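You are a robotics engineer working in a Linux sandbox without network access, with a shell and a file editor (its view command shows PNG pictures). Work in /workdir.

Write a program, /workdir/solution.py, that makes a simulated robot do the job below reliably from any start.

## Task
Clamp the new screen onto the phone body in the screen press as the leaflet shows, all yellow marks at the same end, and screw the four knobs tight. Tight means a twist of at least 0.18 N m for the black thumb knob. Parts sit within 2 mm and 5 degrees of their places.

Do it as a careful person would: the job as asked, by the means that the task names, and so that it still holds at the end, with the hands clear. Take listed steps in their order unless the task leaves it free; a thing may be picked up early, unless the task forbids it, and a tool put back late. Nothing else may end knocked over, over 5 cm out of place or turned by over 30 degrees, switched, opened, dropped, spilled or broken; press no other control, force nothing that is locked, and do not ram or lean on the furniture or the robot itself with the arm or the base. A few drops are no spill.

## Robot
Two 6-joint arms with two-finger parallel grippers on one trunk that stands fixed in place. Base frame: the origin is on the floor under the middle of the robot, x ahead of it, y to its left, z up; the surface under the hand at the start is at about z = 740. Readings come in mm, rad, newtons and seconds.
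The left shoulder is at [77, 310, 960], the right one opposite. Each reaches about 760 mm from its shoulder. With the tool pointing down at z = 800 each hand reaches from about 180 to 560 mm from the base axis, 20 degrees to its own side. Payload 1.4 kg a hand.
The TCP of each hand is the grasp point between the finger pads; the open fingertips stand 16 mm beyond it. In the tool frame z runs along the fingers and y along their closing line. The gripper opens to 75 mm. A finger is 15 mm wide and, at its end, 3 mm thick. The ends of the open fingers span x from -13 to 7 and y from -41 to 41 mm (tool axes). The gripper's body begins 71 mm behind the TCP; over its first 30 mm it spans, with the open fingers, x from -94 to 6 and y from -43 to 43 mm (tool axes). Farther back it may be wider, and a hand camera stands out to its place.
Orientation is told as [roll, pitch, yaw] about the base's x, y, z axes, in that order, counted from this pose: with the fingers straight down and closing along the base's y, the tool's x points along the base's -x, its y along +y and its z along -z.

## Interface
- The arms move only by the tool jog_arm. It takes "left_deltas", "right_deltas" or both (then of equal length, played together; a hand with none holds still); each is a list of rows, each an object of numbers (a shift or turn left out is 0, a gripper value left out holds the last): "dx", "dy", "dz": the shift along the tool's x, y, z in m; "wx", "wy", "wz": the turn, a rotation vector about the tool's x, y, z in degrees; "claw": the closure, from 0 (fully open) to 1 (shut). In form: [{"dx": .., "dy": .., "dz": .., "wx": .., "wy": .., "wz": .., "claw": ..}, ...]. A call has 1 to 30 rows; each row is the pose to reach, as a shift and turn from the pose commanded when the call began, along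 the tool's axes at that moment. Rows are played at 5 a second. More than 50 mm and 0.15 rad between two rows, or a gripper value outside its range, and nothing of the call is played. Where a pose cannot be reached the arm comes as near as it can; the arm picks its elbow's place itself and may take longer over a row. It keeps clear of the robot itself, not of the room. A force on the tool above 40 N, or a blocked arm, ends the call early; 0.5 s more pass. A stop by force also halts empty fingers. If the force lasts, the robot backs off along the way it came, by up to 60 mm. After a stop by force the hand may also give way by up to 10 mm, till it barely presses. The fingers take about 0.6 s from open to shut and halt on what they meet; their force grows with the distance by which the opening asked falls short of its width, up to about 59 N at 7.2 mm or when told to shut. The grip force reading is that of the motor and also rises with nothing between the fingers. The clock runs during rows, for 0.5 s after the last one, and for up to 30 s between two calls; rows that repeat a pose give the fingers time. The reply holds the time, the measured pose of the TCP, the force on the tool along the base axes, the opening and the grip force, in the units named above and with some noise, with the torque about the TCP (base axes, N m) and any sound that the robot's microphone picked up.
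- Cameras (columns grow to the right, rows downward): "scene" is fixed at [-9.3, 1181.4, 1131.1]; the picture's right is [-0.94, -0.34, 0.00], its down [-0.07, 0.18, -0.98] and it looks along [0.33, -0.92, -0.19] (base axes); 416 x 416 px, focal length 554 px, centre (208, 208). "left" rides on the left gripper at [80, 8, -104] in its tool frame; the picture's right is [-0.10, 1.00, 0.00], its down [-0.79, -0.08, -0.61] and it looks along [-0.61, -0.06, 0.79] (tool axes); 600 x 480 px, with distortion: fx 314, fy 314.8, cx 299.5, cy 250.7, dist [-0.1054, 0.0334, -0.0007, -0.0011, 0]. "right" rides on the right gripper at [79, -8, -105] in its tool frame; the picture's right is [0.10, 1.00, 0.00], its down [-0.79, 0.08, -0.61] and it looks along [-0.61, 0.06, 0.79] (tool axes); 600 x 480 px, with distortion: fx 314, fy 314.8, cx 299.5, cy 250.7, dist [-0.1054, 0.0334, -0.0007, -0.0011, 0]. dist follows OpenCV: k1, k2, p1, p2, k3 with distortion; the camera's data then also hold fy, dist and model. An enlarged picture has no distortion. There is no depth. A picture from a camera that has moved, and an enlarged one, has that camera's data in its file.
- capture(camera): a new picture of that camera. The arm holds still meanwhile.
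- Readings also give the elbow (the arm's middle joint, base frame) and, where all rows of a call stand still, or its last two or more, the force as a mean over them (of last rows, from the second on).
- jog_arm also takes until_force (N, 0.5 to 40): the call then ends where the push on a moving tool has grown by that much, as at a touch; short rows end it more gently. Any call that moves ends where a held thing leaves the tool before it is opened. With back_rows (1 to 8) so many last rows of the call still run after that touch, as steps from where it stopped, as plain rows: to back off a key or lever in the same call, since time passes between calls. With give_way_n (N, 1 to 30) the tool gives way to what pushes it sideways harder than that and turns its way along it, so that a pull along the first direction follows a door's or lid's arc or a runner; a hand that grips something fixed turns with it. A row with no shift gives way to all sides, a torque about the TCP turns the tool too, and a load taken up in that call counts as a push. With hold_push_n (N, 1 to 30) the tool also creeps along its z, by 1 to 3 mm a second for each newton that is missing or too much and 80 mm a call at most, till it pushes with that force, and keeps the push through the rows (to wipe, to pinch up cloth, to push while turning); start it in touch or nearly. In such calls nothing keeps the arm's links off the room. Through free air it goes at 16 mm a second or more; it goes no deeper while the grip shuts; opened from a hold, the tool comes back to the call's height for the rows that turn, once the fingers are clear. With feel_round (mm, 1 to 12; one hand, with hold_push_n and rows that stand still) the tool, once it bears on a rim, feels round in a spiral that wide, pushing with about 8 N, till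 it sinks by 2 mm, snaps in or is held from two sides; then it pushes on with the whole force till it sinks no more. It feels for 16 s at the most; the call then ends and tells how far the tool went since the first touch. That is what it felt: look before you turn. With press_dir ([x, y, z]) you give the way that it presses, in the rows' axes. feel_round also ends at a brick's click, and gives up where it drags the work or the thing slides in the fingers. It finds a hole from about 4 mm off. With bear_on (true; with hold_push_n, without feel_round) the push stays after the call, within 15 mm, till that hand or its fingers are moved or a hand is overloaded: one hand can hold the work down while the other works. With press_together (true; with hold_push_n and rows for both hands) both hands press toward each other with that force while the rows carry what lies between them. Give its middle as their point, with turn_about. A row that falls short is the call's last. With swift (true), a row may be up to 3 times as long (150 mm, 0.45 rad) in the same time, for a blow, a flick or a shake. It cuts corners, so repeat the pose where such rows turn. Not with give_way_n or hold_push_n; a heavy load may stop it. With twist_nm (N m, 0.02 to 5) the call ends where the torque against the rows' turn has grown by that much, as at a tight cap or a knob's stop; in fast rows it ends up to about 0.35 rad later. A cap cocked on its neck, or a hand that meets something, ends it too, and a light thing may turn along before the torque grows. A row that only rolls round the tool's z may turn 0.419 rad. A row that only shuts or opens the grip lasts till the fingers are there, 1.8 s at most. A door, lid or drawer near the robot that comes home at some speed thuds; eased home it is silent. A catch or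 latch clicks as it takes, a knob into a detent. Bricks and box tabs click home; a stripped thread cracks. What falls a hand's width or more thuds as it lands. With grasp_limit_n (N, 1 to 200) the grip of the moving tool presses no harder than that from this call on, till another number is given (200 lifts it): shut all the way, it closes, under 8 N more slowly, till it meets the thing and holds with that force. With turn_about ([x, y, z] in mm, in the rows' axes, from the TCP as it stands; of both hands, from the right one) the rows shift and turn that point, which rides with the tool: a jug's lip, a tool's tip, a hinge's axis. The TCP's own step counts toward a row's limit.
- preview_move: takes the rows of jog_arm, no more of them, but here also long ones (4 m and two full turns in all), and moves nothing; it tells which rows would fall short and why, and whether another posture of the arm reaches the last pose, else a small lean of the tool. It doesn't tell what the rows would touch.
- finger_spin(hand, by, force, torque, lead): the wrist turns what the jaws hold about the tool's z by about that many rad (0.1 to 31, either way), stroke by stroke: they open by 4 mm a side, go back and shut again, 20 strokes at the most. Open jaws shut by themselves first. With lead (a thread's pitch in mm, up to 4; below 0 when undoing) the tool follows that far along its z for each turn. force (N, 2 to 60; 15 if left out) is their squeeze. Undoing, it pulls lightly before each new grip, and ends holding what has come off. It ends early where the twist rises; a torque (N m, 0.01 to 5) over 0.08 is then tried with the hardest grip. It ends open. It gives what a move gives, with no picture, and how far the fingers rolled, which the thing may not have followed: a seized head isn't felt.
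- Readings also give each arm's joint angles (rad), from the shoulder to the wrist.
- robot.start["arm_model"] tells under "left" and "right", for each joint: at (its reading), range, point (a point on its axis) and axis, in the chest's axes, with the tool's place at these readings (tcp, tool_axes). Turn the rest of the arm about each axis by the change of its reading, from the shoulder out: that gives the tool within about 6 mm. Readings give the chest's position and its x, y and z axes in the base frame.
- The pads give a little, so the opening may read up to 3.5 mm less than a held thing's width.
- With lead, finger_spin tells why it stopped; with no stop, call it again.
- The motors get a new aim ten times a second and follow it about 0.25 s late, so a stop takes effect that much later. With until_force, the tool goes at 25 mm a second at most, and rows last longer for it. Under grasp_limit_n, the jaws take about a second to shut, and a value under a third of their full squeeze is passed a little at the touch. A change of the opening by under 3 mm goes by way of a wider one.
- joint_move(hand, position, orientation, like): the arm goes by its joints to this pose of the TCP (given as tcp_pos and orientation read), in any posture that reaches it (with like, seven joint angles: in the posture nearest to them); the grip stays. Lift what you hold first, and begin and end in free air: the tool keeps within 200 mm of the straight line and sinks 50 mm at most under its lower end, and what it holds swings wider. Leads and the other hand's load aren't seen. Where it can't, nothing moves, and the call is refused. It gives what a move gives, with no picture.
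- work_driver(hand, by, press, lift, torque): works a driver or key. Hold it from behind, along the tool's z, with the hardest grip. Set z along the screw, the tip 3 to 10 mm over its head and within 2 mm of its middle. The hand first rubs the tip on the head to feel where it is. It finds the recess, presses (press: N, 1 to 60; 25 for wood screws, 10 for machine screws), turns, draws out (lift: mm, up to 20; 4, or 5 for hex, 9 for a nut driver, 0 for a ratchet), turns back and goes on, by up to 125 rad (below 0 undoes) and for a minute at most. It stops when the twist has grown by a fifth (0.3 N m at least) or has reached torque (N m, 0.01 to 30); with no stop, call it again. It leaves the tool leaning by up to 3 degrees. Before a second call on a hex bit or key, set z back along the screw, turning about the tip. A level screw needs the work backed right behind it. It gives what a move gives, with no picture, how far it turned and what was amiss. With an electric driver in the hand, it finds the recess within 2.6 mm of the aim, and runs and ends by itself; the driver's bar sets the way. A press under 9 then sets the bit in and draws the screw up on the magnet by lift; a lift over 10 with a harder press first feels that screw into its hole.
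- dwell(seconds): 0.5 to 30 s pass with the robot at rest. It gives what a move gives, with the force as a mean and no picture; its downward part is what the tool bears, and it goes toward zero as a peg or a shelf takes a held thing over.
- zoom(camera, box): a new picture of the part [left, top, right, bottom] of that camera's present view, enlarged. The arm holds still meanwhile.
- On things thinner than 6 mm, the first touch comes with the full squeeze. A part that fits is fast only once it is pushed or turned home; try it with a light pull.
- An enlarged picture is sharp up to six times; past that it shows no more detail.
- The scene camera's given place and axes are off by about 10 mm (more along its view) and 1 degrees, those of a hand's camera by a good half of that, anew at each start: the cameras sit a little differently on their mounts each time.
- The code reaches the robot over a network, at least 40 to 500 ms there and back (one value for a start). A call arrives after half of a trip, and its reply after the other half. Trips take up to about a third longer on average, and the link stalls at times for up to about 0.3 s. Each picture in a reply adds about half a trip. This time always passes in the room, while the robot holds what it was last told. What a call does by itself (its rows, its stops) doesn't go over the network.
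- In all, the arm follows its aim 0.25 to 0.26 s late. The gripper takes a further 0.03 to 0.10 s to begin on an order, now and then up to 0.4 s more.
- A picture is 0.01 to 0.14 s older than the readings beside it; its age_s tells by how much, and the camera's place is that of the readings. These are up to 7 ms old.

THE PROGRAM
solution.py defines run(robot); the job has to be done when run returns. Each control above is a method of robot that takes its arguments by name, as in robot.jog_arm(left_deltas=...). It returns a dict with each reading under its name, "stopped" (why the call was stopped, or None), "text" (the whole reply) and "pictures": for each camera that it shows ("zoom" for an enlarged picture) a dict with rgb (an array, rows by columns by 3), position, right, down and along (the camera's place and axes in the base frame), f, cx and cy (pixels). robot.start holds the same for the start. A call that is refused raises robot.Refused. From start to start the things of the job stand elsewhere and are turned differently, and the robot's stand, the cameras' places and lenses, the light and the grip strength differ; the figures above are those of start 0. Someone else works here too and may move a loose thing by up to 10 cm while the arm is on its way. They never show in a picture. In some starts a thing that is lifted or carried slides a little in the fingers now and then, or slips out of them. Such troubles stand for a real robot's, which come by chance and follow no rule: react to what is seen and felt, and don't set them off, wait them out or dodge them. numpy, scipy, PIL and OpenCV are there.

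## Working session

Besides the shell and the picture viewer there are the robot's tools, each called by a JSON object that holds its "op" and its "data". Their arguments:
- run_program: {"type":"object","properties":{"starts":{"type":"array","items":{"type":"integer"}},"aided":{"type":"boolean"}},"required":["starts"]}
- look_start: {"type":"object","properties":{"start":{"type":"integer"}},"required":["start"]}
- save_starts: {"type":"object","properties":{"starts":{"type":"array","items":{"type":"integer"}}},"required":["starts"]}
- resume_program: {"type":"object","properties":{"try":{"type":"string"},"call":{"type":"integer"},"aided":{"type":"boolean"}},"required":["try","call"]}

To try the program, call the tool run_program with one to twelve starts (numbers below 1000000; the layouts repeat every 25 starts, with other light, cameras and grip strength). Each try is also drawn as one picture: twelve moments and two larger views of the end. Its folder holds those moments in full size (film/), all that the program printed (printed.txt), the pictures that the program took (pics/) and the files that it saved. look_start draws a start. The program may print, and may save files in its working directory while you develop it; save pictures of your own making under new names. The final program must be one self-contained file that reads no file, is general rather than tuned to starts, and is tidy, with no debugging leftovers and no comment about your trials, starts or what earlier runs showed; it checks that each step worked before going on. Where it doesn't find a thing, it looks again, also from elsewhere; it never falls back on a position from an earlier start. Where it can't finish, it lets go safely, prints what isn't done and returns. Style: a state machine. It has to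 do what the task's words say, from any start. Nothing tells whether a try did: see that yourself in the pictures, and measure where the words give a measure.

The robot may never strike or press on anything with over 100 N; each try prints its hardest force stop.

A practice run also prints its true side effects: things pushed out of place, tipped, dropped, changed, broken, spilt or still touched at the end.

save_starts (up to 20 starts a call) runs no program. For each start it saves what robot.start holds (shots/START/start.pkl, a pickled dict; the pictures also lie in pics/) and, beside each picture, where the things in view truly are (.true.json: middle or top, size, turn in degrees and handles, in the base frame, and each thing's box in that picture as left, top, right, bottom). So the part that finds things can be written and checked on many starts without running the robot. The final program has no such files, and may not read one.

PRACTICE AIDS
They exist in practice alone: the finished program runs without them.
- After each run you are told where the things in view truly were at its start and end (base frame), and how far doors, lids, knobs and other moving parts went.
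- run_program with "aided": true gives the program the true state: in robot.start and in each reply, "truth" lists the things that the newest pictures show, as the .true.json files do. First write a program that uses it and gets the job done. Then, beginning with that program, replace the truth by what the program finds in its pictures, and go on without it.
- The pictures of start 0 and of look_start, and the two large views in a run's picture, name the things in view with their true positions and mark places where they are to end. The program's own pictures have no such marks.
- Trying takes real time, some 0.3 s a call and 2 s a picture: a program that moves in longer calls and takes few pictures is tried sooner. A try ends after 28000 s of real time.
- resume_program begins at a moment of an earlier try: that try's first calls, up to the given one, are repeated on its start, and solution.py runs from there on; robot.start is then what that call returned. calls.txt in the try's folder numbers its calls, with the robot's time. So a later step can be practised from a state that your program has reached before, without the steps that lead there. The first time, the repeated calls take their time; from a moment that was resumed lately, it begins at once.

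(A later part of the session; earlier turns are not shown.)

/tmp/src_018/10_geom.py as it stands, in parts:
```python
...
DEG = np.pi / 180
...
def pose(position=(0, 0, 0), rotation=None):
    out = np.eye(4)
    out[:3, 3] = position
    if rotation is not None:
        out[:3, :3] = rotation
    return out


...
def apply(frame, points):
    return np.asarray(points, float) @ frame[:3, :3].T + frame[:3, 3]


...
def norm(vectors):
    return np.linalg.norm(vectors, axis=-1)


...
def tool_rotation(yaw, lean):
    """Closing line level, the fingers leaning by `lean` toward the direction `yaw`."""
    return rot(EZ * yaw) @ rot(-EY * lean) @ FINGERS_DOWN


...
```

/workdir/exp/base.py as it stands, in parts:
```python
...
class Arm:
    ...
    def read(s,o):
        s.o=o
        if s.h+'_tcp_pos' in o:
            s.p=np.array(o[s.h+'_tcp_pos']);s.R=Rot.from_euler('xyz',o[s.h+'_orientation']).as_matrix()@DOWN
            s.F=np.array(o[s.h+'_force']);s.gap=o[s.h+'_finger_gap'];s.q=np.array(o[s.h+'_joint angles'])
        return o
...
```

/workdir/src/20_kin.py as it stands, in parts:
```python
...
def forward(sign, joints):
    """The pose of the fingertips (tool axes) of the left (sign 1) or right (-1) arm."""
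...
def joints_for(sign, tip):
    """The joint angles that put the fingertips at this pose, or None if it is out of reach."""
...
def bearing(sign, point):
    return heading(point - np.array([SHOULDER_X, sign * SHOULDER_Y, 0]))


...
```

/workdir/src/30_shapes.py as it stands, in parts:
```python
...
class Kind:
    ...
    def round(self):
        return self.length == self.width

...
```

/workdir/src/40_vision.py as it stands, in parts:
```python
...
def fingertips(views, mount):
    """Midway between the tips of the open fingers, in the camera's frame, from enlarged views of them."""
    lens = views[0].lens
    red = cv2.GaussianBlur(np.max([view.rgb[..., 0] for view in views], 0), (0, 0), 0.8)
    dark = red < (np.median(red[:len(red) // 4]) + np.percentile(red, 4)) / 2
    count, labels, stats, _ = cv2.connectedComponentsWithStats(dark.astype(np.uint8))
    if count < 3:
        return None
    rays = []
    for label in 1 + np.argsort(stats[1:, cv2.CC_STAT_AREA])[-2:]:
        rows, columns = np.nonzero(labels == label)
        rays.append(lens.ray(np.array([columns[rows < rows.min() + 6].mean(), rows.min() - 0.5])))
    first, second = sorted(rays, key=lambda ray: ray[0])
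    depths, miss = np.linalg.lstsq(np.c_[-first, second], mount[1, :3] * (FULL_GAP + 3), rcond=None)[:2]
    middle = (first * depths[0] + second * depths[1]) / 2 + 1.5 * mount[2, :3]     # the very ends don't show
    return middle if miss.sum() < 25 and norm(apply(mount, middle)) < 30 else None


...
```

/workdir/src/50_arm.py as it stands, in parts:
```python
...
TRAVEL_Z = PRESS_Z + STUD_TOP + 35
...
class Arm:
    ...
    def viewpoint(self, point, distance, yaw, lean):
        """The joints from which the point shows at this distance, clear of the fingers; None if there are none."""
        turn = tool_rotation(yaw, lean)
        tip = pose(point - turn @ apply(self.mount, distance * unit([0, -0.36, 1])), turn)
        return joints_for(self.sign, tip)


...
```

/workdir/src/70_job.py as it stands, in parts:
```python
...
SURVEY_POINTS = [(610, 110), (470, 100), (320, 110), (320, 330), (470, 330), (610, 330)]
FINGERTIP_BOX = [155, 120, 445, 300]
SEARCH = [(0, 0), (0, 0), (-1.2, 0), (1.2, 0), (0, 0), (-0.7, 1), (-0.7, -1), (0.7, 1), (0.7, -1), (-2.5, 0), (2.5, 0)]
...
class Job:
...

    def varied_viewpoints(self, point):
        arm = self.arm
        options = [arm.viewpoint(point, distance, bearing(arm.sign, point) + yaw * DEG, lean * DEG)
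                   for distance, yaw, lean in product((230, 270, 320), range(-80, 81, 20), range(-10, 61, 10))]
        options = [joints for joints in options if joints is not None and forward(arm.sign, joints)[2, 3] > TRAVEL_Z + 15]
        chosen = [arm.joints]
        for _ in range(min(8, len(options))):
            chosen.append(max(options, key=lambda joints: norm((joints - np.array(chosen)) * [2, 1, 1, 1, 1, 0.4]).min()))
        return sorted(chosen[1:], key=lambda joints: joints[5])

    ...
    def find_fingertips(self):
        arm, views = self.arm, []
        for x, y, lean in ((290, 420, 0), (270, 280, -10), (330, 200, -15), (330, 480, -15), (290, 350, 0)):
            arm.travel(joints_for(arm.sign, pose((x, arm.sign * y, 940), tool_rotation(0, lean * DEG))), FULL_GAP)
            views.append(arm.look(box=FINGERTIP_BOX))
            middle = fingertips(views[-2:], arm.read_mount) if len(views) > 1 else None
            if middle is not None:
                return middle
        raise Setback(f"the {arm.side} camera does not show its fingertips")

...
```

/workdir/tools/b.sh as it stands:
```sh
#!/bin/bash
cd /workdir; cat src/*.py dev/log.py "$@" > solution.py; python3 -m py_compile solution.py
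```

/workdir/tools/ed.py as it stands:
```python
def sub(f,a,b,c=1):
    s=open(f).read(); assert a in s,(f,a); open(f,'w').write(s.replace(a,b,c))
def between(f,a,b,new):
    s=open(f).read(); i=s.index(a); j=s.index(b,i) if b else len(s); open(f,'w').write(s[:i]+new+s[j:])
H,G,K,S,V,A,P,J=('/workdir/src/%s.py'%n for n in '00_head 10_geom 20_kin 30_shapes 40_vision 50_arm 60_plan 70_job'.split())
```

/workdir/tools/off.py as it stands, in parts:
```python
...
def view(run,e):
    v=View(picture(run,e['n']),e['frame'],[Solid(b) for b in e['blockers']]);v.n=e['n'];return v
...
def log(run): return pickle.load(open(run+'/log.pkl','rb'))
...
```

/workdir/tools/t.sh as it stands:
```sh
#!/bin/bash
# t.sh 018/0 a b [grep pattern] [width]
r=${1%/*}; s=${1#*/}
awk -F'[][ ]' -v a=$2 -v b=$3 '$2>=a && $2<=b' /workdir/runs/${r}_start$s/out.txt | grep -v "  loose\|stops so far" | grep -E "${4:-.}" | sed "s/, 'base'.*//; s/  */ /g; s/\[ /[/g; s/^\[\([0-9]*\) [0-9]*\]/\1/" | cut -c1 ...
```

View /tmp/m.png

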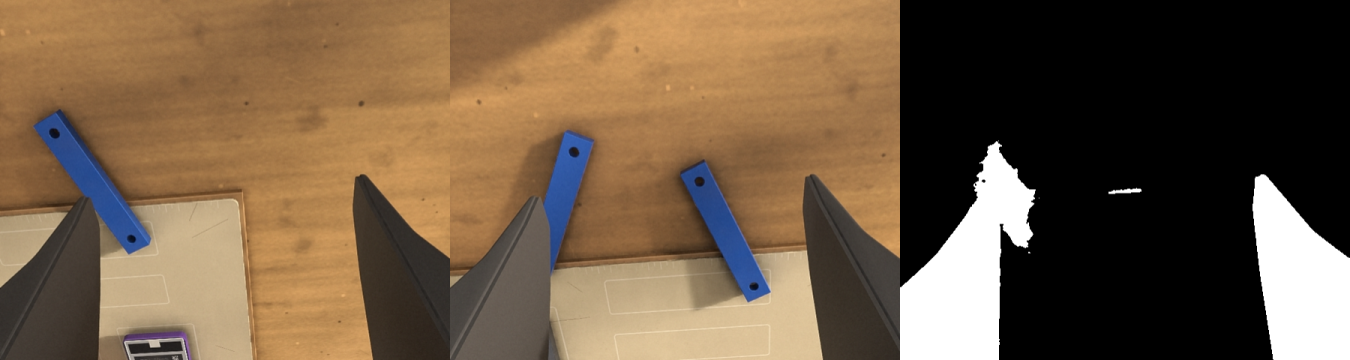

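```bash
cd /workdir && python3 - <<'EOF'
exec(open('tools/ed.py').read())
sub(V,'''    red = cv2.GaussianBlur(np.max([view.rgb[..., 0] for view in views], 0), (0, 0), 0.8)
    dark = red < (np.median(red[:len(red) // 4]) + np.percentile(red, 4)) / 2''','''    light = cv2.GaussianBlur(np.max([view.rgb.max(2) for view in views], 0), (0, 0), 0.8)
    dark = light < (np.median(light[:len(light) // 4]) + np.percentile(light, 4)) / 2''')
sub(J,'((290, 420, 0), (270, 280, -10), (330, 200, -15), (330, 480, -15), (290, 350, 0))','FINGERTIP_POSES')
sub(J,'FINGERTIP_BOX = ','FINGERTIP_POSES = [(290, 420, 0), (270, 280, -10), (260, 500, -5), (260, 150, -5), (260, 350, -5)]     # x, y, lean\nFINGERTIP_BOX = ')
between(J,'    def varied_viewpoints(self, point):','        chosen = [arm.joints]','''    def varied_viewpoints(self, point):
        arm, options = self.arm, []
        for distance, yaw, lean in product((230, 270, 320, 370, 420), range(-80, 81, 20), range(-10, 61, 10)):
            joints = arm.viewpoint(point, distance, bearing(arm.sign, point) + yaw * DEG, lean * DEG)
            if joints is not None and forward(arm.sign, joints)[2, 3] > TRAVEL_Z + 15 and (distance < 350 or len(options) < 16):
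                options.append(joints)
''')
EOF
grep -n "def varied_viewpoints" -A12 src/70_job.py; python3 - <<'EOF'
exec(open('/workdir/tools/off.py').read())
for x,y,lean in FINGERTIP_POSES: print(joints_for(1, pose((x, y, 940), tool_rotation(0, lean * DEG))) is not None,end=' ')
print()
for run in sorted(glob.glob('runs/020_start*')):
    o=[]
    for side in('left','right'):
        L=[e for e in log(run) if e['kind']=='look' and e['tag']=='find_fingertips' and e['side']==side][:2]
        if not L: continue
        vs=[view(run,e) for e in L]
        a=fingertips(vs,L[0]['read_mount'])
        for v in vs: v.rgb=v.rgb[...,:1]
        b=fingertips(vs,L[0]['read_mount'])
        o.append(None if a is None else (apply(L[0]['read_mount'],a).round(1), None if b is None else norm(a-b).round(2)))
    print(run[-2:],o)
EOF
```

```text
430:    def varied_viewpoints(self, point):
431-        arm, options = self.arm, []
432-        for distance, yaw, lean in product((230, 270, 320, 370, 420), range(-80, 81, 20), range(-10, 61, 10)):
433-            joints = arm.viewpoint(point, distance, bearing(arm.sign, point) + yaw * DEG, lean * DEG)
434-            if joints is not None and forward(arm.sign, joints)[2, 3] > TRAVEL_Z + 15 and (distance < 350 or len(options) < 16):
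435-                options.append(joints)
436-        chosen = [arm.joints]
437-        for _ in range(min(8, len(options))):
438-            chosen.append(max(options, key=lambda joints: norm((joints - np.array(chosen)) * [2, 1, 1, 1, 1, 0.4]).min()))
439-        return sorted(chosen[1:], key=lambda joints: joints[5])
440-
441-    def stereo_viewpoints(self, point, distance, apart):
442-        """The steepest view of a point, and one from about this angle beside it."""
True True True True True 
t1 [(array([ 4., -2., -6.]), np.float64(0.0)), (array([-7.6, -2.2,  4.2]), np.float64(0.0))]
11 [(array([-1.2,  0.5,  8.6]), np.float64(0.0)), (array([ 1. , -6.3,  5.4]), np.float64(0.0))]
12 [(array([2.1, 6.8, 4.4]), np.float64(0.0)), (array([-1.5,  2.7,  3.5]), np.float64(0.0))]
13 [(array([-0.4, -3. , -3.4]), np.float64(0.0)), (array([-2.6,  3.5,  4.9]), np.float64(0.0))]
17 [(array([ 1.9, -0.6, -9.1]), np.float64(0.0)), (array([-3.1,  2.5,  4.9]), np.float64(0.0))]
18 [(array([10.8,  0.6, -8.4]), None)]
t2 [(array([-7.4,  3.9,  7.4]), np.float64(0.0)), (array([10.3, -3.4, -9.5]), np.float64(0.0))]
20 [(array([ 3.6, -4.7,  5.4]), np.float64(0.01)), (array([ 6. ,  1.8, -2.5]), np.float64(0.0))]
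21 [(array([ 5.2, -2.2,  0.4]), np.float64(0.0)), (array([11.6, -1. , -5.5]), np.float64(0.0))]
24 [(array([ 4.3,  2. , -1.3]), np.float64(0.0)), (array([-1.1, -1.3, 12.4]), np.float64(0.0))]
t7 [(array([ 7.2,  0.5, -1.4]), np.float64(0.05)), (array([-2.3,  0.2,  2.8]), np.float64(0.04))]
t9 [(array([2.9, 2.8, 2.3]), np.float64(0.0)), (array([ 8. , -5. , -2.4]), np.float64(0.0))]
```

```bash
cd /workdir && tools/b.sh exp/f1.py
```

```text
(no output)
```

{"op": "run_program", "data": {"starts": [2,11,18,20], "aided": true}}

```text
start 2: the program ran to its end; ended at 3338 s after 1439 calls; force stops 0; side effects: none; picture: runs/021_start2/film.png
truly, at the start (base frame, mm): red silicone pad middle [600.0, 230.0, 757.0], turned -90.0 degrees; purple phone body middle [600.0, 328.0, 758.0], turned -90.0 degrees; new black screen middle [600.0, -30.0, 756.0], turned -90.0 degrees; padded press plate middle [600.0, -128.0, 760.0], turned -90.0 degrees; blue clamp bar middle [340.0, -49.0, 745.0], turned 52.0 degrees; blue clamp bar middle [457.0, 247.0, 753.0], turned -76.0 degrees; white nylon collar middle [341.0, -239.0, 744.0], turned -95.0 degrees; white nylon collar middle [346.0, 95.0, 744.0], turned 124.0 degrees; white nylon collar middle [657.0, 28.0, 752.0], turned 30.0 degrees; white nylon collar middle [462.0, -240.0, 744.0], turned 74.0 degrees; black thumb knob middle [440.0, -12.0, 755.0], turned -90.0 degrees; black thumb knob middle [460.0, -61.0, 755.0], turned 176.0 degrees; black thumb knob middle [389.0, -127.0, 752.0], turned 109.0 degrees; black thumb knob middle [337.0, -169.0, 747.0], turned -115.0 degrees; screen press base middle [538.0, 100.0, 779.0], turned -90.0 degrees
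truly, at the end (base frame, mm): red silicone pad middle [532.0, 97.0, 762.0], turned -94.0 degrees; purple phone body middle [532.0, 97.0, 768.0], turned -94.0 degrees; new black screen middle [532.0, 97.0, 772.0], turned -95.0 degrees; padded press plate middle [533.0, 97.0, 779.0], turned 86.0 degrees; blue clamp bar middle [500.0, 99.0, 788.0], turned 86.0 degrees; blue clamp bar middle [565.0, 95.0, 788.0], turned -94.0 degrees; white nylon collar middle [562.0, 48.0, 797.0], turned -115.0 degrees; white nylon collar middle [497.0, 53.0, 797.0], turned 122.0 degrees; white nylon collar middle [503.0, 146.0, 797.0], turned 46.0 degrees; white nylon collar middle [568.0, 142.0, 797.0], turned 158.0 degrees; black thumb knob middle [569.0, 142.0, 809.0], turned 176.0 degrees; black thumb knob middle [562.0, 48.0, 809.0], turned 50.0 degrees; black thumb knob middle [503.0, 147.0, 809.0], turned 21.0 degrees; black thumb knob middle [496.0, 53.0, 809.0], turned 169.0 degrees; screen press base middle [532.0, 97.0, 779.0], turned -94.0 degrees; beige work board middle [537.0, 100.0, 747.0], turned -90.0 degrees
calls 1439 sim 3338 wall 6402 cpu 191 setbacks 4 undone 3

start 11: the program ran to its end; ended at 3238 s after 1378 calls; force stops 0; side effects: none; picture: runs/021_start11/film.png
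truly, at the start (base frame, mm): red silicone pad middle [600.0, 280.0, 757.0], turned -90.0 degrees; purple phone body middle [600.0, 378.0, 758.0], turned -90.0 degrees; new black screen middle [600.0, 20.0, 756.0], turned -90.0 degrees; padded press plate middle [600.0, -78.0, 760.0], turned -90.0 degrees; blue clamp bar middle [421.0, 315.0, 753.0], turned 13.0 degrees; blue clamp bar middle [391.0, 419.0, 750.0], turned -78.0 degrees; white nylon collar middle [392.0, -110.0, 747.0], turned -84.0 degrees; white nylon collar middle [338.0, -181.0, 744.0], turned 13.0 degrees; white nylon collar middle [322.0, 179.0, 744.0], turned -56.0 degrees; white nylon collar middle [405.0, -144.0, 752.0], turned -109.0 degrees; black thumb knob middle [352.0, 36.0, 747.0], turned -175.0 degrees; black thumb knob middle [440.0, 17.0, 755.0], turned 117.0 degrees; black thumb knob middle [396.0, -65.0, 751.0], turned -79.0 degrees; black thumb knob middle [563.0, -169.0, 755.0], turned 136.0 degrees; screen press base middle [538.0, 150.0, 779.0], turned -90.0 degrees; beige work board middle [538.0, 150.0, 747.0], turned -90.0 degrees
truly, at the end (base frame, mm): red silicone pad middle [538.0, 150.0, 762.0], turned -91.0 degrees; purple phone body middle [538.0, 150.0, 768.0], turned -91.0 degrees; new black screen middle [538.0, 150.0, 772.0], turned -91.0 degrees; padded press plate middle [538.0, 150.0, 778.0], turned 89.0 degrees; blue clamp bar middle [571.0, 150.0, 788.0], turned -91.0 degrees; blue clamp bar middle [506.0, 150.0, 788.0], turned 89.0 degrees; white nylon collar middle [505.0, 103.0, 797.0], turned -154.0 degrees; white nylon collar middle [570.0, 103.0, 797.0], turned 45.0 degrees; white nylon collar middle [572.0, 196.0, 797.0], turned -40.0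 degrees; white nylon collar middle [506.0, 197.0, 797.0], turned -72.0 degrees; black thumb knob middle [504.0, 104.0, 809.0], turned 90.0 degrees; black thumb knob middle [570.0, 103.0, 809.0], turned -42.0 degrees; black thumb knob middle [506.0, 198.0, 809.0], turned 180.0 degrees; black thumb knob middle [572.0, 197.0, 809.0], turned 10.0 degrees; screen press base middle [538.0, 150.0, 779.0], turned -91.0 degrees; beige work board middle [538.0, 150.0, 747.0], turned -90.0 degrees
calls 1378 sim 3238 wall 5995 cpu 193 setbacks 4 undone 1

start 18: the program ran to its end; ended at 3362 s after 1570 calls; force stops 0; side effects: none; picture: runs/021_start18/film.png
truly, at the start (base frame, mm): red silicone pad middle [600.0, 230.0, 757.0], turned -90.0 degrees; purple phone body middle [600.0, 328.0, 758.0], turned -90.0 degrees; new black screen middle [600.0, -30.0, 756.0], turned -90.0 degrees; padded press plate middle [600.0, -128.0, 760.0], turned -90.0 degrees; blue clamp bar middle [386.0, 313.0, 751.0], turned 23.0 degrees; blue clamp bar middle [356.0, 189.0, 749.0], turned 154.0 degrees; white nylon collar middle [296.0, -93.0, 744.0], turned 43.0 degrees; white nylon collar middle [522.0, -236.0, 744.0], turned 38.0 degrees; white nylon collar middle [689.0, -36.0, 744.0], turned -34.0 degrees; white nylon collar middle [424.0, -167.0, 752.0], turned 101.0 degrees; black thumb knob middle [480.0, -29.0, 755.0], turned 31.0 degrees; black thumb knob middle [320.0, -22.0, 747.0], turned -154.0 degrees; black thumb knob middle [416.0, -117.0, 755.0], turned 81.0 degrees; black thumb knob middle [437.0, -284.0, 747.0], turned 4.0 degrees; screen press base middle [538.0, 100.0, 779.0], turned -90.0 degrees; beige work board middle [538.0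, 100.0, 747.0], turned -90.0 degrees
truly, at the end (base frame, mm): red silicone pad middle [538.0, 100.0, 762.0], turned -90.0 degrees; purple phone body middle [538.0, 100.0, 768.0], turned -90.0 degrees; new black screen middle [538.0, 100.0, 773.0], turned -90.0 degrees; padded press plate middle [538.0, 100.0, 779.0], turned 90.0 degrees; blue clamp bar middle [571.0, 101.0, 789.0], turned -90.0 degrees; blue clamp bar middle [505.0, 100.0, 789.0], turned 90.0 degrees; white nylon collar middle [571.0, 54.0, 798.0], turned 127.0 degrees; white nylon collar middle [571.0, 147.0, 798.0], turned 131.0 degrees; white nylon collar middle [687.0, -25.0, 744.0], turned -68.0 degrees; white nylon collar middle [424.0, -167.0, 752.0], turned 101.0 degrees; black thumb knob middle [480.0, -29.0, 755.0], turned 31.0 degrees; black thumb knob middle [320.0, -22.0, 747.0], turned -154.0 degrees; black thumb knob middle [416.0, -117.0, 755.0], turned 81.0 degrees; black thumb knob middle [437.0, -284.0, 747.0], turned 4.0 degrees
calls 1570 sim 3362 wall 4375 cpu 460 setbacks 40 undone 6

start 20: the program ran to its end; ended at 2158 s after 1105 calls; force stops 0; side effects: none; picture: runs/021_start20/film.png
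truly, at the start (base frame, mm): red silicone pad middle [650.0, 280.0, 757.0], turned -90.0 degrees; purple phone body middle [650.0, 378.0, 758.0], turned -90.0 degrees; new black screen middle [650.0, 20.0, 756.0], turned -90.0 degrees; padded press plate middle [650.0, -78.0, 760.0], turned -90.0 degrees; blue clamp bar middle [423.0, 269.0, 749.0], turned 67.0 degrees; blue clamp bar middle [481.0, 434.0, 753.0], turned 163.0 degrees; white nylon collar middle [503.0, -187.0, 744.0], turned 25.0 degrees; white nylon collar middle [460.0, -152.0, 752.0], turned 108.0 degrees; white nylon collar middle [461.0, -201.0, 744.0], turned -143.0 degrees; white nylon collar middle [527.0, 56.0, 752.0], turned 53.0 degrees; black thumb knob middle [329.0, 143.0, 747.0], turned -66.0 degrees; black thumb knob middle [481.0, 24.0, 755.0], turned -95.0 degrees; black thumb knob middle [490.0, -76.0, 755.0], turned -90.0 degrees; black thumb knob middle [382.0, -142.0, 747.0], turned -51.0 degrees; screen press base middle [588.0, 150.0, 779.0], turned -90.0 degrees; beige work board middle [588.0, 150.0, 747.0], turned -90.0 degrees
truly, at the end (base frame, mm): red silicone pad middle [589.0, 150.0, 762.0], turned -90.0 degrees; purple phone body middle [589.0, 150.0, 768.0], turned -90.0 degrees; new black screen middle [589.0, 150.0, 773.0], turned -90.0 degrees; padded press plate middle [589.0, 150.0, 779.0], turned 90.0 degrees; blue clamp bar middle [622.0, 150.0, 789.0], turned -90.0 degrees; blue clamp bar middle [556.0, 150.0, 789.0], turned 90.0 degrees; white nylon collar middle [503.0, -187.0, 744.0], turned 25.0 degrees; white nylon collar middle [461.0, -152.0, 752.0], turned 108.0 degrees; white nylon collar middle [461.0, -201.0, 744.0], turned -143.0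 degrees; white nylon collar middle [528.0, 56.0, 752.0], turned 53.0 degrees; black thumb knob middle [482.0, 24.0, 755.0], turned -95.0 degrees; black thumb knob middle [491.0, -76.0, 755.0], turned -90.0 degrees; black thumb knob middle [382.0, -142.0, 747.0], turned -51.0 degrees; screen press base middle [589.0, 150.0, 779.0], turned -90.0 degrees
calls 1105 sim 2158 wall 3372 cpu 408 setbacks 22 undone 9
```

```bash
cd /workdir; for s in 2 11 18 20; do echo == $s; grep -h SETBACK runs/021_start$s/out.txt | cut -c1-110 | awk '{k=$0; sub(/^\[[0-9 ]*\]/,"",k); c[k]++; if(c[k]<=2) print $0} END{for(k in c) if(c[k]>2) print c[k] "x" k}'; done; tools/t.sh 021/2 0 2000 'TURN.*(True|False)' 200 | awk '{print}' | grep -v xxxx | tail -56 | sed 's/e0.*gap/gap/' | cut -c1-110
```

```text
== 2
[207 382] SETBACK PICK the fingers do not get down beside the press plate
[470 844] SETBACK PICK the fingers do not get down beside the collar
[515 940] SETBACK PICK the fingers do not get down beside the collar
[858 1795] SETBACK PICK the place is out of reach
== 11
[223 446] SETBACK INSERT the clamp bar is not in the fingers
[568 1165] SETBACK PICK the fingers do not get down beside the knob
[755 1679] SETBACK PICK the knob is no longer where it was
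[781 1747] SETBACK PICK the fingers do not get down beside the knob
== 18
[179 371] SETBACK SET_DOWN the right arm stopped: stopped in row 11 (right hand): the held thing left the tool
[381 782] SETBACK PICK the fingers do not get down beside the collar
[458 932] SETBACK PICK the place is out of reach
[497 1019] SETBACK PICK the fingers do not get down beside the collar
[649 1350] SETBACK PICK the collar is not in the fingers
[720 1501] SETBACK PICK the collar is not in the fingers
[850 1779] SETBACK PICK the place is out of reach
[1060 2242] SETBACK MEASURE a collar cannot be reached
[1448 3094] SETBACK MEASURE a collar cannot be reached
5x SETBACK PICK the collar is not in the fingers
29x SETBACK PICK the fingers do not get down beside the collar
3x SETBACK PICK the place is out of reach
== 20
[431 838] SETBACK INSERT the clamp bar does not go in
[568 1096] SETBACK INSERT the clamp bar does not go in
[700 1349] SETBACK MEASURE a clamp bar cannot be reached
[732 1423] SETBACK MEASURE a clamp bar cannot be reached
19x SETBACK MEASURE a clamp bar cannot be reached
3x SETBACK INSERT the clamp bar does not go in
971 TURN gap 23.8 23.8 deg 119 False Tz 0.09 z 42.66 ([-0.4, -0.2, 42.5], -32.0, 0
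979 TURN gap 23.8 23.8 deg 87 False Tz 0.05 z 42.76 ([-0.5, -0.4, 42.5], -118.0, 0
988 TURN gap 23.8 23.8 deg 135 False Tz 0.09 z 42.64 ([-0.6, 0.2, 42.5], -80.0, 0
997 TURN gap 24.0 24.0 deg 135 False Tz 0.08 z 42.64 ([-0.5, 0.3, 42.5], 117.0, 0
1008 TURN gap 23.8 23.8 deg 119 False Tz 0.09 z 42.33 ([-0.4, -0.2, 42.5], -151.0, 0
1018 TURN gap 23.8 23.5 deg 87 False Tz 0.09 z 42.52 ([-0.5, -0.4, 42.5], 155.0, 0
1028 TURN gap 24.0 24.2 deg 135 False Tz 0.05 z 42.26 ([-0.6, 0.2, 42.5], 145.0, 0
1039 TURN gap 24.0 24.0 deg 135 False Tz 0.04 z 42.27 ([0.5, 0.4, 42.5], -18.0, 0
1047 TURN gap 23.5 23.5 deg 119 False Tz 0.08 z 42.00 ([-0.4, -0.2, 42.5], 89.0, 0
1055 TURN gap 23.5 23.5 deg 87 False Tz 0.06 z 42.27 ([-0.5, -0.4, 42.5], 66.0, 0
1063 TURN gap 23.8 23.8 deg 135 False Tz 0.11 z 41.89 ([-0.6, 0.2, 41.5], 9.0, 0
1072 TURN gap 23.8 23.8 deg 135 False Tz 0.13 z 41.89 ([0.5, -0.6, 41.5], -153.0, 0
1080 TURN gap 23.8 23.5 deg 119 False Tz 0.15 z 41.67 ([-0.4, -0.2, 41.5], -31.0, 0
1090 TURN gap 23.5 23.5 deg 87 False Tz 0.06 z 42.03 ([-0.5, -0.4, 42.5], -22.0, 0
1097 TURN gap 24.2 24.2 deg 134 False Tz 0.18 z 41.51 ([-0.6, 0.2, 41.5], -124.0, 0
1107 TURN gap 23.8 23.8 deg 134 False Tz 0.19 z 41.52 ([0.5, 0.4, 41.5], 73.0, 0
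1115 TURN gap 23.8 23.8 deg 118 False Tz 0.27 z 41.34 ([0.6, -0.2, 41.5], -149.0, 0
1124 TURN gap 23.5 23.5 deg 87 False Tz 0.14 z 41.79 ([-0.5, 0.6, 41.5], -109.0, 0
1132 TURN gap 23.8 23.8 deg 70 True Tz -0.08 z 41.32 ([-0.6, 0.2, 41.5], 170.0, 0
1141 TURN gap 24.0 24.0 deg 52 True Tz 0.08 z 41.37 ([0.5, 0.4, 41.5], 22.0, 0
1150 TURN gap 24.2 23.5 deg 105 False Tz 0.28 z 41.05 ([0.6, -0.2, 41.5], 177.0, 0
1158 TURN gap 24.5 24.5 deg 87 False Tz 0.14 z 41.55 ([-0.5, 0.6, 41.5], 165.0, 0
1165 TURN gap 24.8 24.8 deg 2 True Tz -0.13 z 41.32 ([-0.6, 0.2, 41.5], 169.0, 0
1173 TURN gap 24.2 24.0 deg 16 True Tz 0.04 z 41.33 ([0.5, 0.4, 41.5], 22.0, 0
1182 TURN gap 24.8 23.5 deg 110 False Tz 0.21 z 40.74 ([0.6, -0.2, 41.5], 177.0, 0
1191 TURN gap 24.5 24.5 deg 86 False Tz 0.28 z 41.31 ([-0.5, 0.6, 41.5], 80.0, 0
1198 TURN gap 24.8 24.2 deg 34 True Tz 0.01 z 41.22 ([-0.6, 1.2, 41.5], 169.0, 0
1206 TURN gap 24.2 0.0 deg 66 False Tz -0.05 z 41.15 ([0.5, 0.4, 41.5], 23.0, 0
1215 TURN gap 24.8 24.5 deg 118 False Tz 0.53 z 40.42 ([-0.2, -0.6, 41.5], 177.0, 0
1223 TURN gap 24.2 24.0 deg 85 False Tz 0.61 z 41.07 ([0.3, 0.2, 41.5], 51.0, 0
1230 TURN gap 24.5 24.5 deg 2 True Tz -0.07 z 41.22 ([0.2, -0.4, 41.5], 169.0, 0
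1238 TURN gap 24.0 24.0 deg 12 True Tz 0.07 z 41.11 ([-0.3, -0.2, 41.5], 21.0, 0
1247 TURN gap 24.8 23.5 deg 109 False Tz 0.25 z 40.11 ([-0.2, -0.6, 41.5], 177.0, 0
1256 TURN gap 24.5 22.5 deg 87 False Tz 0.07 z 40.83 ([0.3, 0.2, 41.5], 51.0, 0
1263 TURN gap 24.8 24.8 deg 2 True Tz -0.13 z 41.21 ([0.2, -0.4, 41.5], 169.0, 0
1271 TURN gap 24.2 24.0 deg 12 True Tz -0.01 z 41.08 ([-0.3, -0.2, 41.5], 21.0, 0
1280 TURN gap 24.8 23.5 deg 110 False Tz 0.24 z 39.81 ([-0.2, 0.4, 41.5], 177.0, 0
1288 TURN gap 24.5 23.5 deg 88 False Tz 0.39 z 40.59 ([0.3, 0.2, 41.5], 51.0, 0
1295 TURN gap 24.8 24.8 deg 2 True Tz -0.19 z 41.20 ([0.2, -0.4, 41.5], 169.0, 0
1303 TURN gap 24.2 24.0 deg 12 True Tz 0.08 z 41.05 ([-0.3, -0.2, 41.5], 21.0, 0
1312 TURN gap 24.8 23.5 deg 111 False Tz 0.21 z 39.50 ([-0.2, -0.6, 41.5], 177.0, 0
1321 TURN gap 24.5 0.0 deg 62 False Tz 0.0 z 40.42 ([-0.7, 0.1, 41.5], 51.0, 0
1329 TURN gap 24.8 23.5 deg 95 False Tz 0.13 z 40.94 ([-0.8, -0.5, 41.5], 169.0, 0
1337 TURN gap 24.2 0.0 deg 74 False Tz -0.06 z 40.84 ([0.7, -0.1, 41.5], 21.0, 0
1345 TURN gap 24.8 24.5 deg 119 False Tz 0.48 z 39.17 ([0.8, 0.5, 41.5], 177.0, 0
1353 TURN gap 24.5 23.8 deg 88 False Tz 0.45 z 40.17 ([0.3, 0.2, 41.5], 50.0, 0
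1360 TURN gap 24.8 24.8 deg 2 True Tz -0.23 z 40.93 ([0.2, -0.4, 41.5], 169.0, 0
1368 TURN gap 24.2 24.0 deg 14 True Tz -0.03 z 40.80 ([0.7, -0.1, 41.5], 21.0, 0
1377 TURN gap 24.8 24.5 deg 118 False Tz 0.55 z 38.84 ([0.8, 0.5, 41.5], 177.0, 0
1385 TURN gap 24.5 23.8 deg 87 False Tz 0.45 z 39.93 ([0.3, 0.2, 41.5], 50.0, 0
1392 TURN gap 24.8 24.8 deg 2 True Tz -0.24 z 40.93 ([0.2, 0.6, 41.5], 169.0, 0
1401 TURN gap 24.2 24.2 deg 17 True Tz 0.1 z 40.76 ([0.7, -0.1, 41.5], 21.0, 0
1409 TURN gap 24.8 24.5 deg 119 False Tz 0.5 z 38.51 ([0.8, 0.5, 41.5], 176.0, 0
1418 TURN gap 24.2 0.0 deg 45 False Tz -0.08 z 39.80 ([0.3, 0.2, 41.5], 50.0, 0
1427 TURN gap 24.8 24.5 deg 38 True Tz 0.07 z 40.82 ([0.2, 0.6, 41.5], 169.0, 0
1436 TURN gap 24.2 24.0 deg 15 True Tz -0.2 z 40.71 ([0.6, 0.9, 41.5], 21.0, 0
```

```bash
cd /workdir
grep -n "TWIST\|TIGHT_GRIP" /tmp/src_018/70_job.py; grep -n "def tighten" -A14 /tmp/src_018/70_job.py; tools/t.sh 018/5 0 3000 'TURN' 200 | tail -56 | head -36 | sed 's/e0.*gap/gap/; s/(\[.*\],//' | cut -c1-80 | paste - - | column -t -s$'\t'; grep -h "STOP" runs/021_start2/out.txt | head -3;  tools/t.sh 021/11 0 3000 'TURN' 200 | tail -48 | head -32| sed 's/e0.*gap/gap/; s/(\[.*\],//' | cut -c1-80 | paste - - | column -t -s$'\t'
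```

```text
27:TIGHT_TWIST = 0.3
233:            turned, stopped = self.turn_knob(knob, self.go_to_knob(knob)[:12], TIGHT_TWIST)
228:    def tighten(self):
229-        """One stroke for each knob in turn, so that the bars stay level, until none of them turns any more."""
230-        knobs = [part for part in self.bench.shape.seated if part.kind is KNOB]
231-        self.rounds += 1
232-        for knob in knobs:
233-            turned, stopped = self.turn_knob(knob, self.go_to_knob(knob)[:12], TIGHT_TWIST)
234-            knob.tight = stopped and turned < 20 * DEG
235-        return State.INSPECT if all(knob.tight for knob in knobs) or self.rounds >= MOST_ROUNDS else State.TIGHTEN
236-
237-    def inspect(self):
238-        view = self.overlook_press()
239-        for part in self.bench.shape.seated:
240-            if part.kind in (BAR, KNOB):
241-                self.sight_seated(part, view)
242-        return State.LEAVE
[1130 2564]    STOP stopped in row 29 (left hand): the torque grew by the amount asked; the commanded pose is now the measured one
[1139 2586]    STOP stopped in row 22 (left hand): the torque grew by the amount asked; the commanded pose is now the measured one
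[1148 2612]    STOP stopped in row 12 (left hand): the held thing left the tool; the commanded pose is now the measured onebash: column: command not found
bash: column: command not found
```

```bash
cd /workdir && cat > tools/tight.py <<'EOF'
import sys,re,glob
for a in sys.argv[1:]:
    r,s=a.split('/'); T=open(f'/workdir/runs/{r}_start{s}/out.txt').read().split('\n')
    rows=[];on=False;stop=''
    for l in T:
        if re.search(r'\] [A-Z_]+ ',l) and not 'SETBACK' in l: on='] TIGHTEN' in l
        if 'STOP' in l: stop='T' if 'torque' in l else 'L' if 'left the tool' in l else 'X'
        if 'TURN' in l:
            m=re.search(r'gap (\S+) (\S+) deg (\S+) .* Tz (\S+) z (\S+) \(\[.*?\], (\S+),',l)
            if on and m: rows.append((m.groups(),stop))
            stop=''
    print(a)
    for k in range(4):
        prev=None;o=[]
        for (g0,g1,d,tz,z,y),st in rows[k::4][:int(__import__('os').environ.get('N',11))]:
            y=float(y); o.append('%s/%s%s:%d'%(d,'?' if prev is None else '%d'%((prev-y+5)%360-5),st,float(tz)*100)); prev=y
        print('  ',' '.join(o[2:]))
EOF
python3 tools/tight.py 018/0 018/3 018/5 018/10 018/14 021/2 021/11
```

```text
018/0
   
   
   
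   
018/3
   
   
   
   
018/5
   
   
   
   
018/10
   
   
   
   
018/14
   
   
   
   
021/2
   
   
   
   
021/11
   
   
   
   
```

```bash
cd /workdir && sed -i "s/r'\\\\] \[A-Z_\]+ '/r'^\\\\[\\\\d+ \\\\d+\\\\] [A-Z_]+ '/" tools/tight.py && grep -n "re.search(r'^" tools/tight.py && python3 tools/tight.py 018/0 018/3 018/5 018/10 018/14 021/2 021/11
```

```text
6:        if re.search(r'^\[\d+ \d+\] [A-Z_]+ ',l) and not 'SETBACK' in l: on='] TIGHTEN' in l
018/0
   87/87:11 87/86:7 87/87:16 86/83:25 86/49:30 86/22:28 88/12L:23 73/0L:-3 88/0:33
   87/90:11 87/88:9 87/88:18 86/62:20 86/56:28 86/18:33 86/0:39 86/1:35 87/0:37
   87/89:7 87/88:11 87/88:14 86/87:22 86/41:23 88/38:18 85/13:22 68/1L:-6 69/2L:-6
   87/88:7 87/88:10 87/88:17 87/87:22 86/44:15 44/40T:-7 61/17T:-10 77/0L:-5 78/0L:-1
018/3
   87/87:7 87/85:10 87/85:12 87/82:21 87/68:33 86/21:21 87/2:21 86/0:19 2/0T:-18
   71/71:10 70/70:12 71/73:12 71/63:13 70/70:19 69/51:28 70/43:31 86/5:31 70/5:28
   87/87:8 87/87:12 87/87:16 87/87:18 86/85:34 86/8:18 86/17:21 86/3:16 86/2:32
   87/87:6 87/87:9 87/85:14 86/79:20 86/62:30 86/31:16 88/6:15 80/0L:-5 83/0L:5
018/5
   87/87:14 87/89:10 87/88:15 86/87:27 86/54:36 86/25:36 85/11:25 86/0:28 88/0:31
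   87/87:11 87/86:11 86/83:18 86/79:26 86/59:30 88/20:25 85/0:40 85/0:23 89/0:31
   87/88:6 87/87:10 87/88:11 86/86:22 87/45:20 85/37:36 86/18:19 73/1L:-8 77/2L:-5
   87/88:8 87/89:11 87/87:12 86/87:20 88/47:23 86/47:16 88/2:9 3/2T:-13 5/3T:-21
018/10
   87/87:12 87/87:11 87/87:13 87/85:27 86/54:39 86/15:30 79/0L:-7 81/0L:5 11/1T:-3
   87/87:10 87/86:11 71/71:21 71/60:27 70/63:31 70/35:28 70/0:25 71/0:23 70/0:28
   88/88:7 87/88:9 87/88:11 87/87:14 86/67:35 59/35T:-11 85/17:36 89/0L:10 85/0:36
   87/89:9 87/88:10 87/87:13 86/85:20 86/49:24 86/51:17 81/3L:5 80/6L:0 81/3L:7
018/14
   87/88:9 87/88:11 86/86:19 86/72:28 86/78:44 53/0L:-8 62/0L:-5 60/0L:-5 22/0T:-9
   87/87:12 87/86:12 86/86:16 86/77:28 86/56:35 71/2L:-2 71/0L:-7 89/0:22 69/0L:-8
   87/87:8 87/87:5 87/87:13 86/86:21 85/84:38 68/1L:-6 74/6L:-6 88/16L:12 27/4T:-13
   87/88:10 87/88:8 87/87:11 86/86:24 86/76:30 62/34T:-17 9/1T:4 80/3L:-4 13/0T:1
021/2
   119/120:8 119/120:15 118/118:27 105/34L:28 110/0L:21 118/0:53 109/0L:25 110/0L:24 111/0L:21
   87/89:6 87/88:6 87/87:14 87/86:14 86/85:28 85/29:61 87/0:7 88/0:39 62/0L:0
   135/136:11 134/133:18 70/66T:-8 2/1T:-13 34/0T:1 2/0T:-7 2/0T:-13 2/0T:-19 95/0L:13
   135/135:13 134/134:19 52/51T:8 16/0T:4 66/-1L:-5 12/2T:7 12/0T:-1 12/0T:8 74/0L:-6
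021/11
   104/105:9 103/102:14 103/104:11 102/101:38 13/1T:8 15/1T:3 86/0L:28 47/0L:-7 14/0T:0
   87/88:8 87/87:7 87/88:11 86/86:18 85/85:50 85/29:60 2/0T:-20 69/0L:-2 1/0T:-6
   135/135:8 134/133:21 3/2T:-31 2/3T:-21 65/64T:3 31/0T:7 30/0T:-11 30/0T:-27 30/0T:-16
   135/135:12 135/135:23 42/34T:4 46/-1L:-5 3/1T:-14 16/0T:13 2/0T:-13 46/1T:-14 46/0T:3
```

```bash
cd /workdir && python3 - <<'EOF'
import re,glob,numpy as np
R=[]
for f in glob.glob('runs/018_start*/out.txt')+glob.glob('runs/021_start*/out.txt'):
    for l in open(f):
        m=re.search(r'TURN.*deg (\S+) .* Tz (\S+) z (\S+) ',l)
        if m and float(m[3])>42.3: R.append((float(m[1]),float(m[2])))
R=np.array(R)
for a,b in((0,25),(25,40),(40,60),(60,80),(80,100),(100,125),(125,150)):
    t=R[(R[:,0]>=a)&(R[:,0]<b),1]
    if len(t): print(a,b,len(t),t.mean().round(3),t.std().round(3),t.min(),t.max())
EOF
tools/t.sh 021/2 0 3000 'TURN' 300 >/dev/null; grep TURN runs/021_start2/out.txt | sed "s/.*deg/deg/; s/(\[.*'base'//" | awk 'NR%6==0' | tail -14 | cut -c1-70 | paste - -
```

```text
60 80 31 0.082 0.019 0.04 0.12
80 100 142 0.081 0.021 0.02 0.14
100 125 116 0.076 0.02 0.01 0.12
125 150 172 0.068 0.02 0.0 0.12
deg 87 False Tz 0.07 z 43.68 , [533.0, 97.0], -93.0)	deg 136 False Tz 0.1 z 46.40 , [533.0, 97.0], -93.0)
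deg 136 False Tz 0.04 z 44.14 , [533.0, 97.0], -93.0)	deg 136 False Tz 0.06 z 46.40 , [533.0, 97.0], -93.0)
deg 136 False Tz 0.09 z 44.15 , [533.0, 97.0], -93.0)	deg 135 False Tz 0.09 z 42.64 , [533.0, 97.0], -93.0)
deg 119 False Tz 0.08 z 42.00 , [533.0, 97.0], -93.0)	deg 134 False Tz 0.18 z 41.51 , [533.0, 96.0], -93.0)
deg 105 False Tz 0.28 z 41.05 , [533.0, 96.0], -93.0)	deg 34 True Tz 0.01 z 41.22 , [533.0, 96.0], -93.0)
deg 109 False Tz 0.25 z 40.11 , [533.0, 97.0], -94.0)	deg 2 True Tz -0.19 z 41.20 , [533.0, 97.0], -94.0)
deg 119 False Tz 0.48 z 39.17 , [532.0, 97.0], -94.0)	deg 2 True Tz -0.24 z 40.93 , [532.0, 97.0], -94.0)
```

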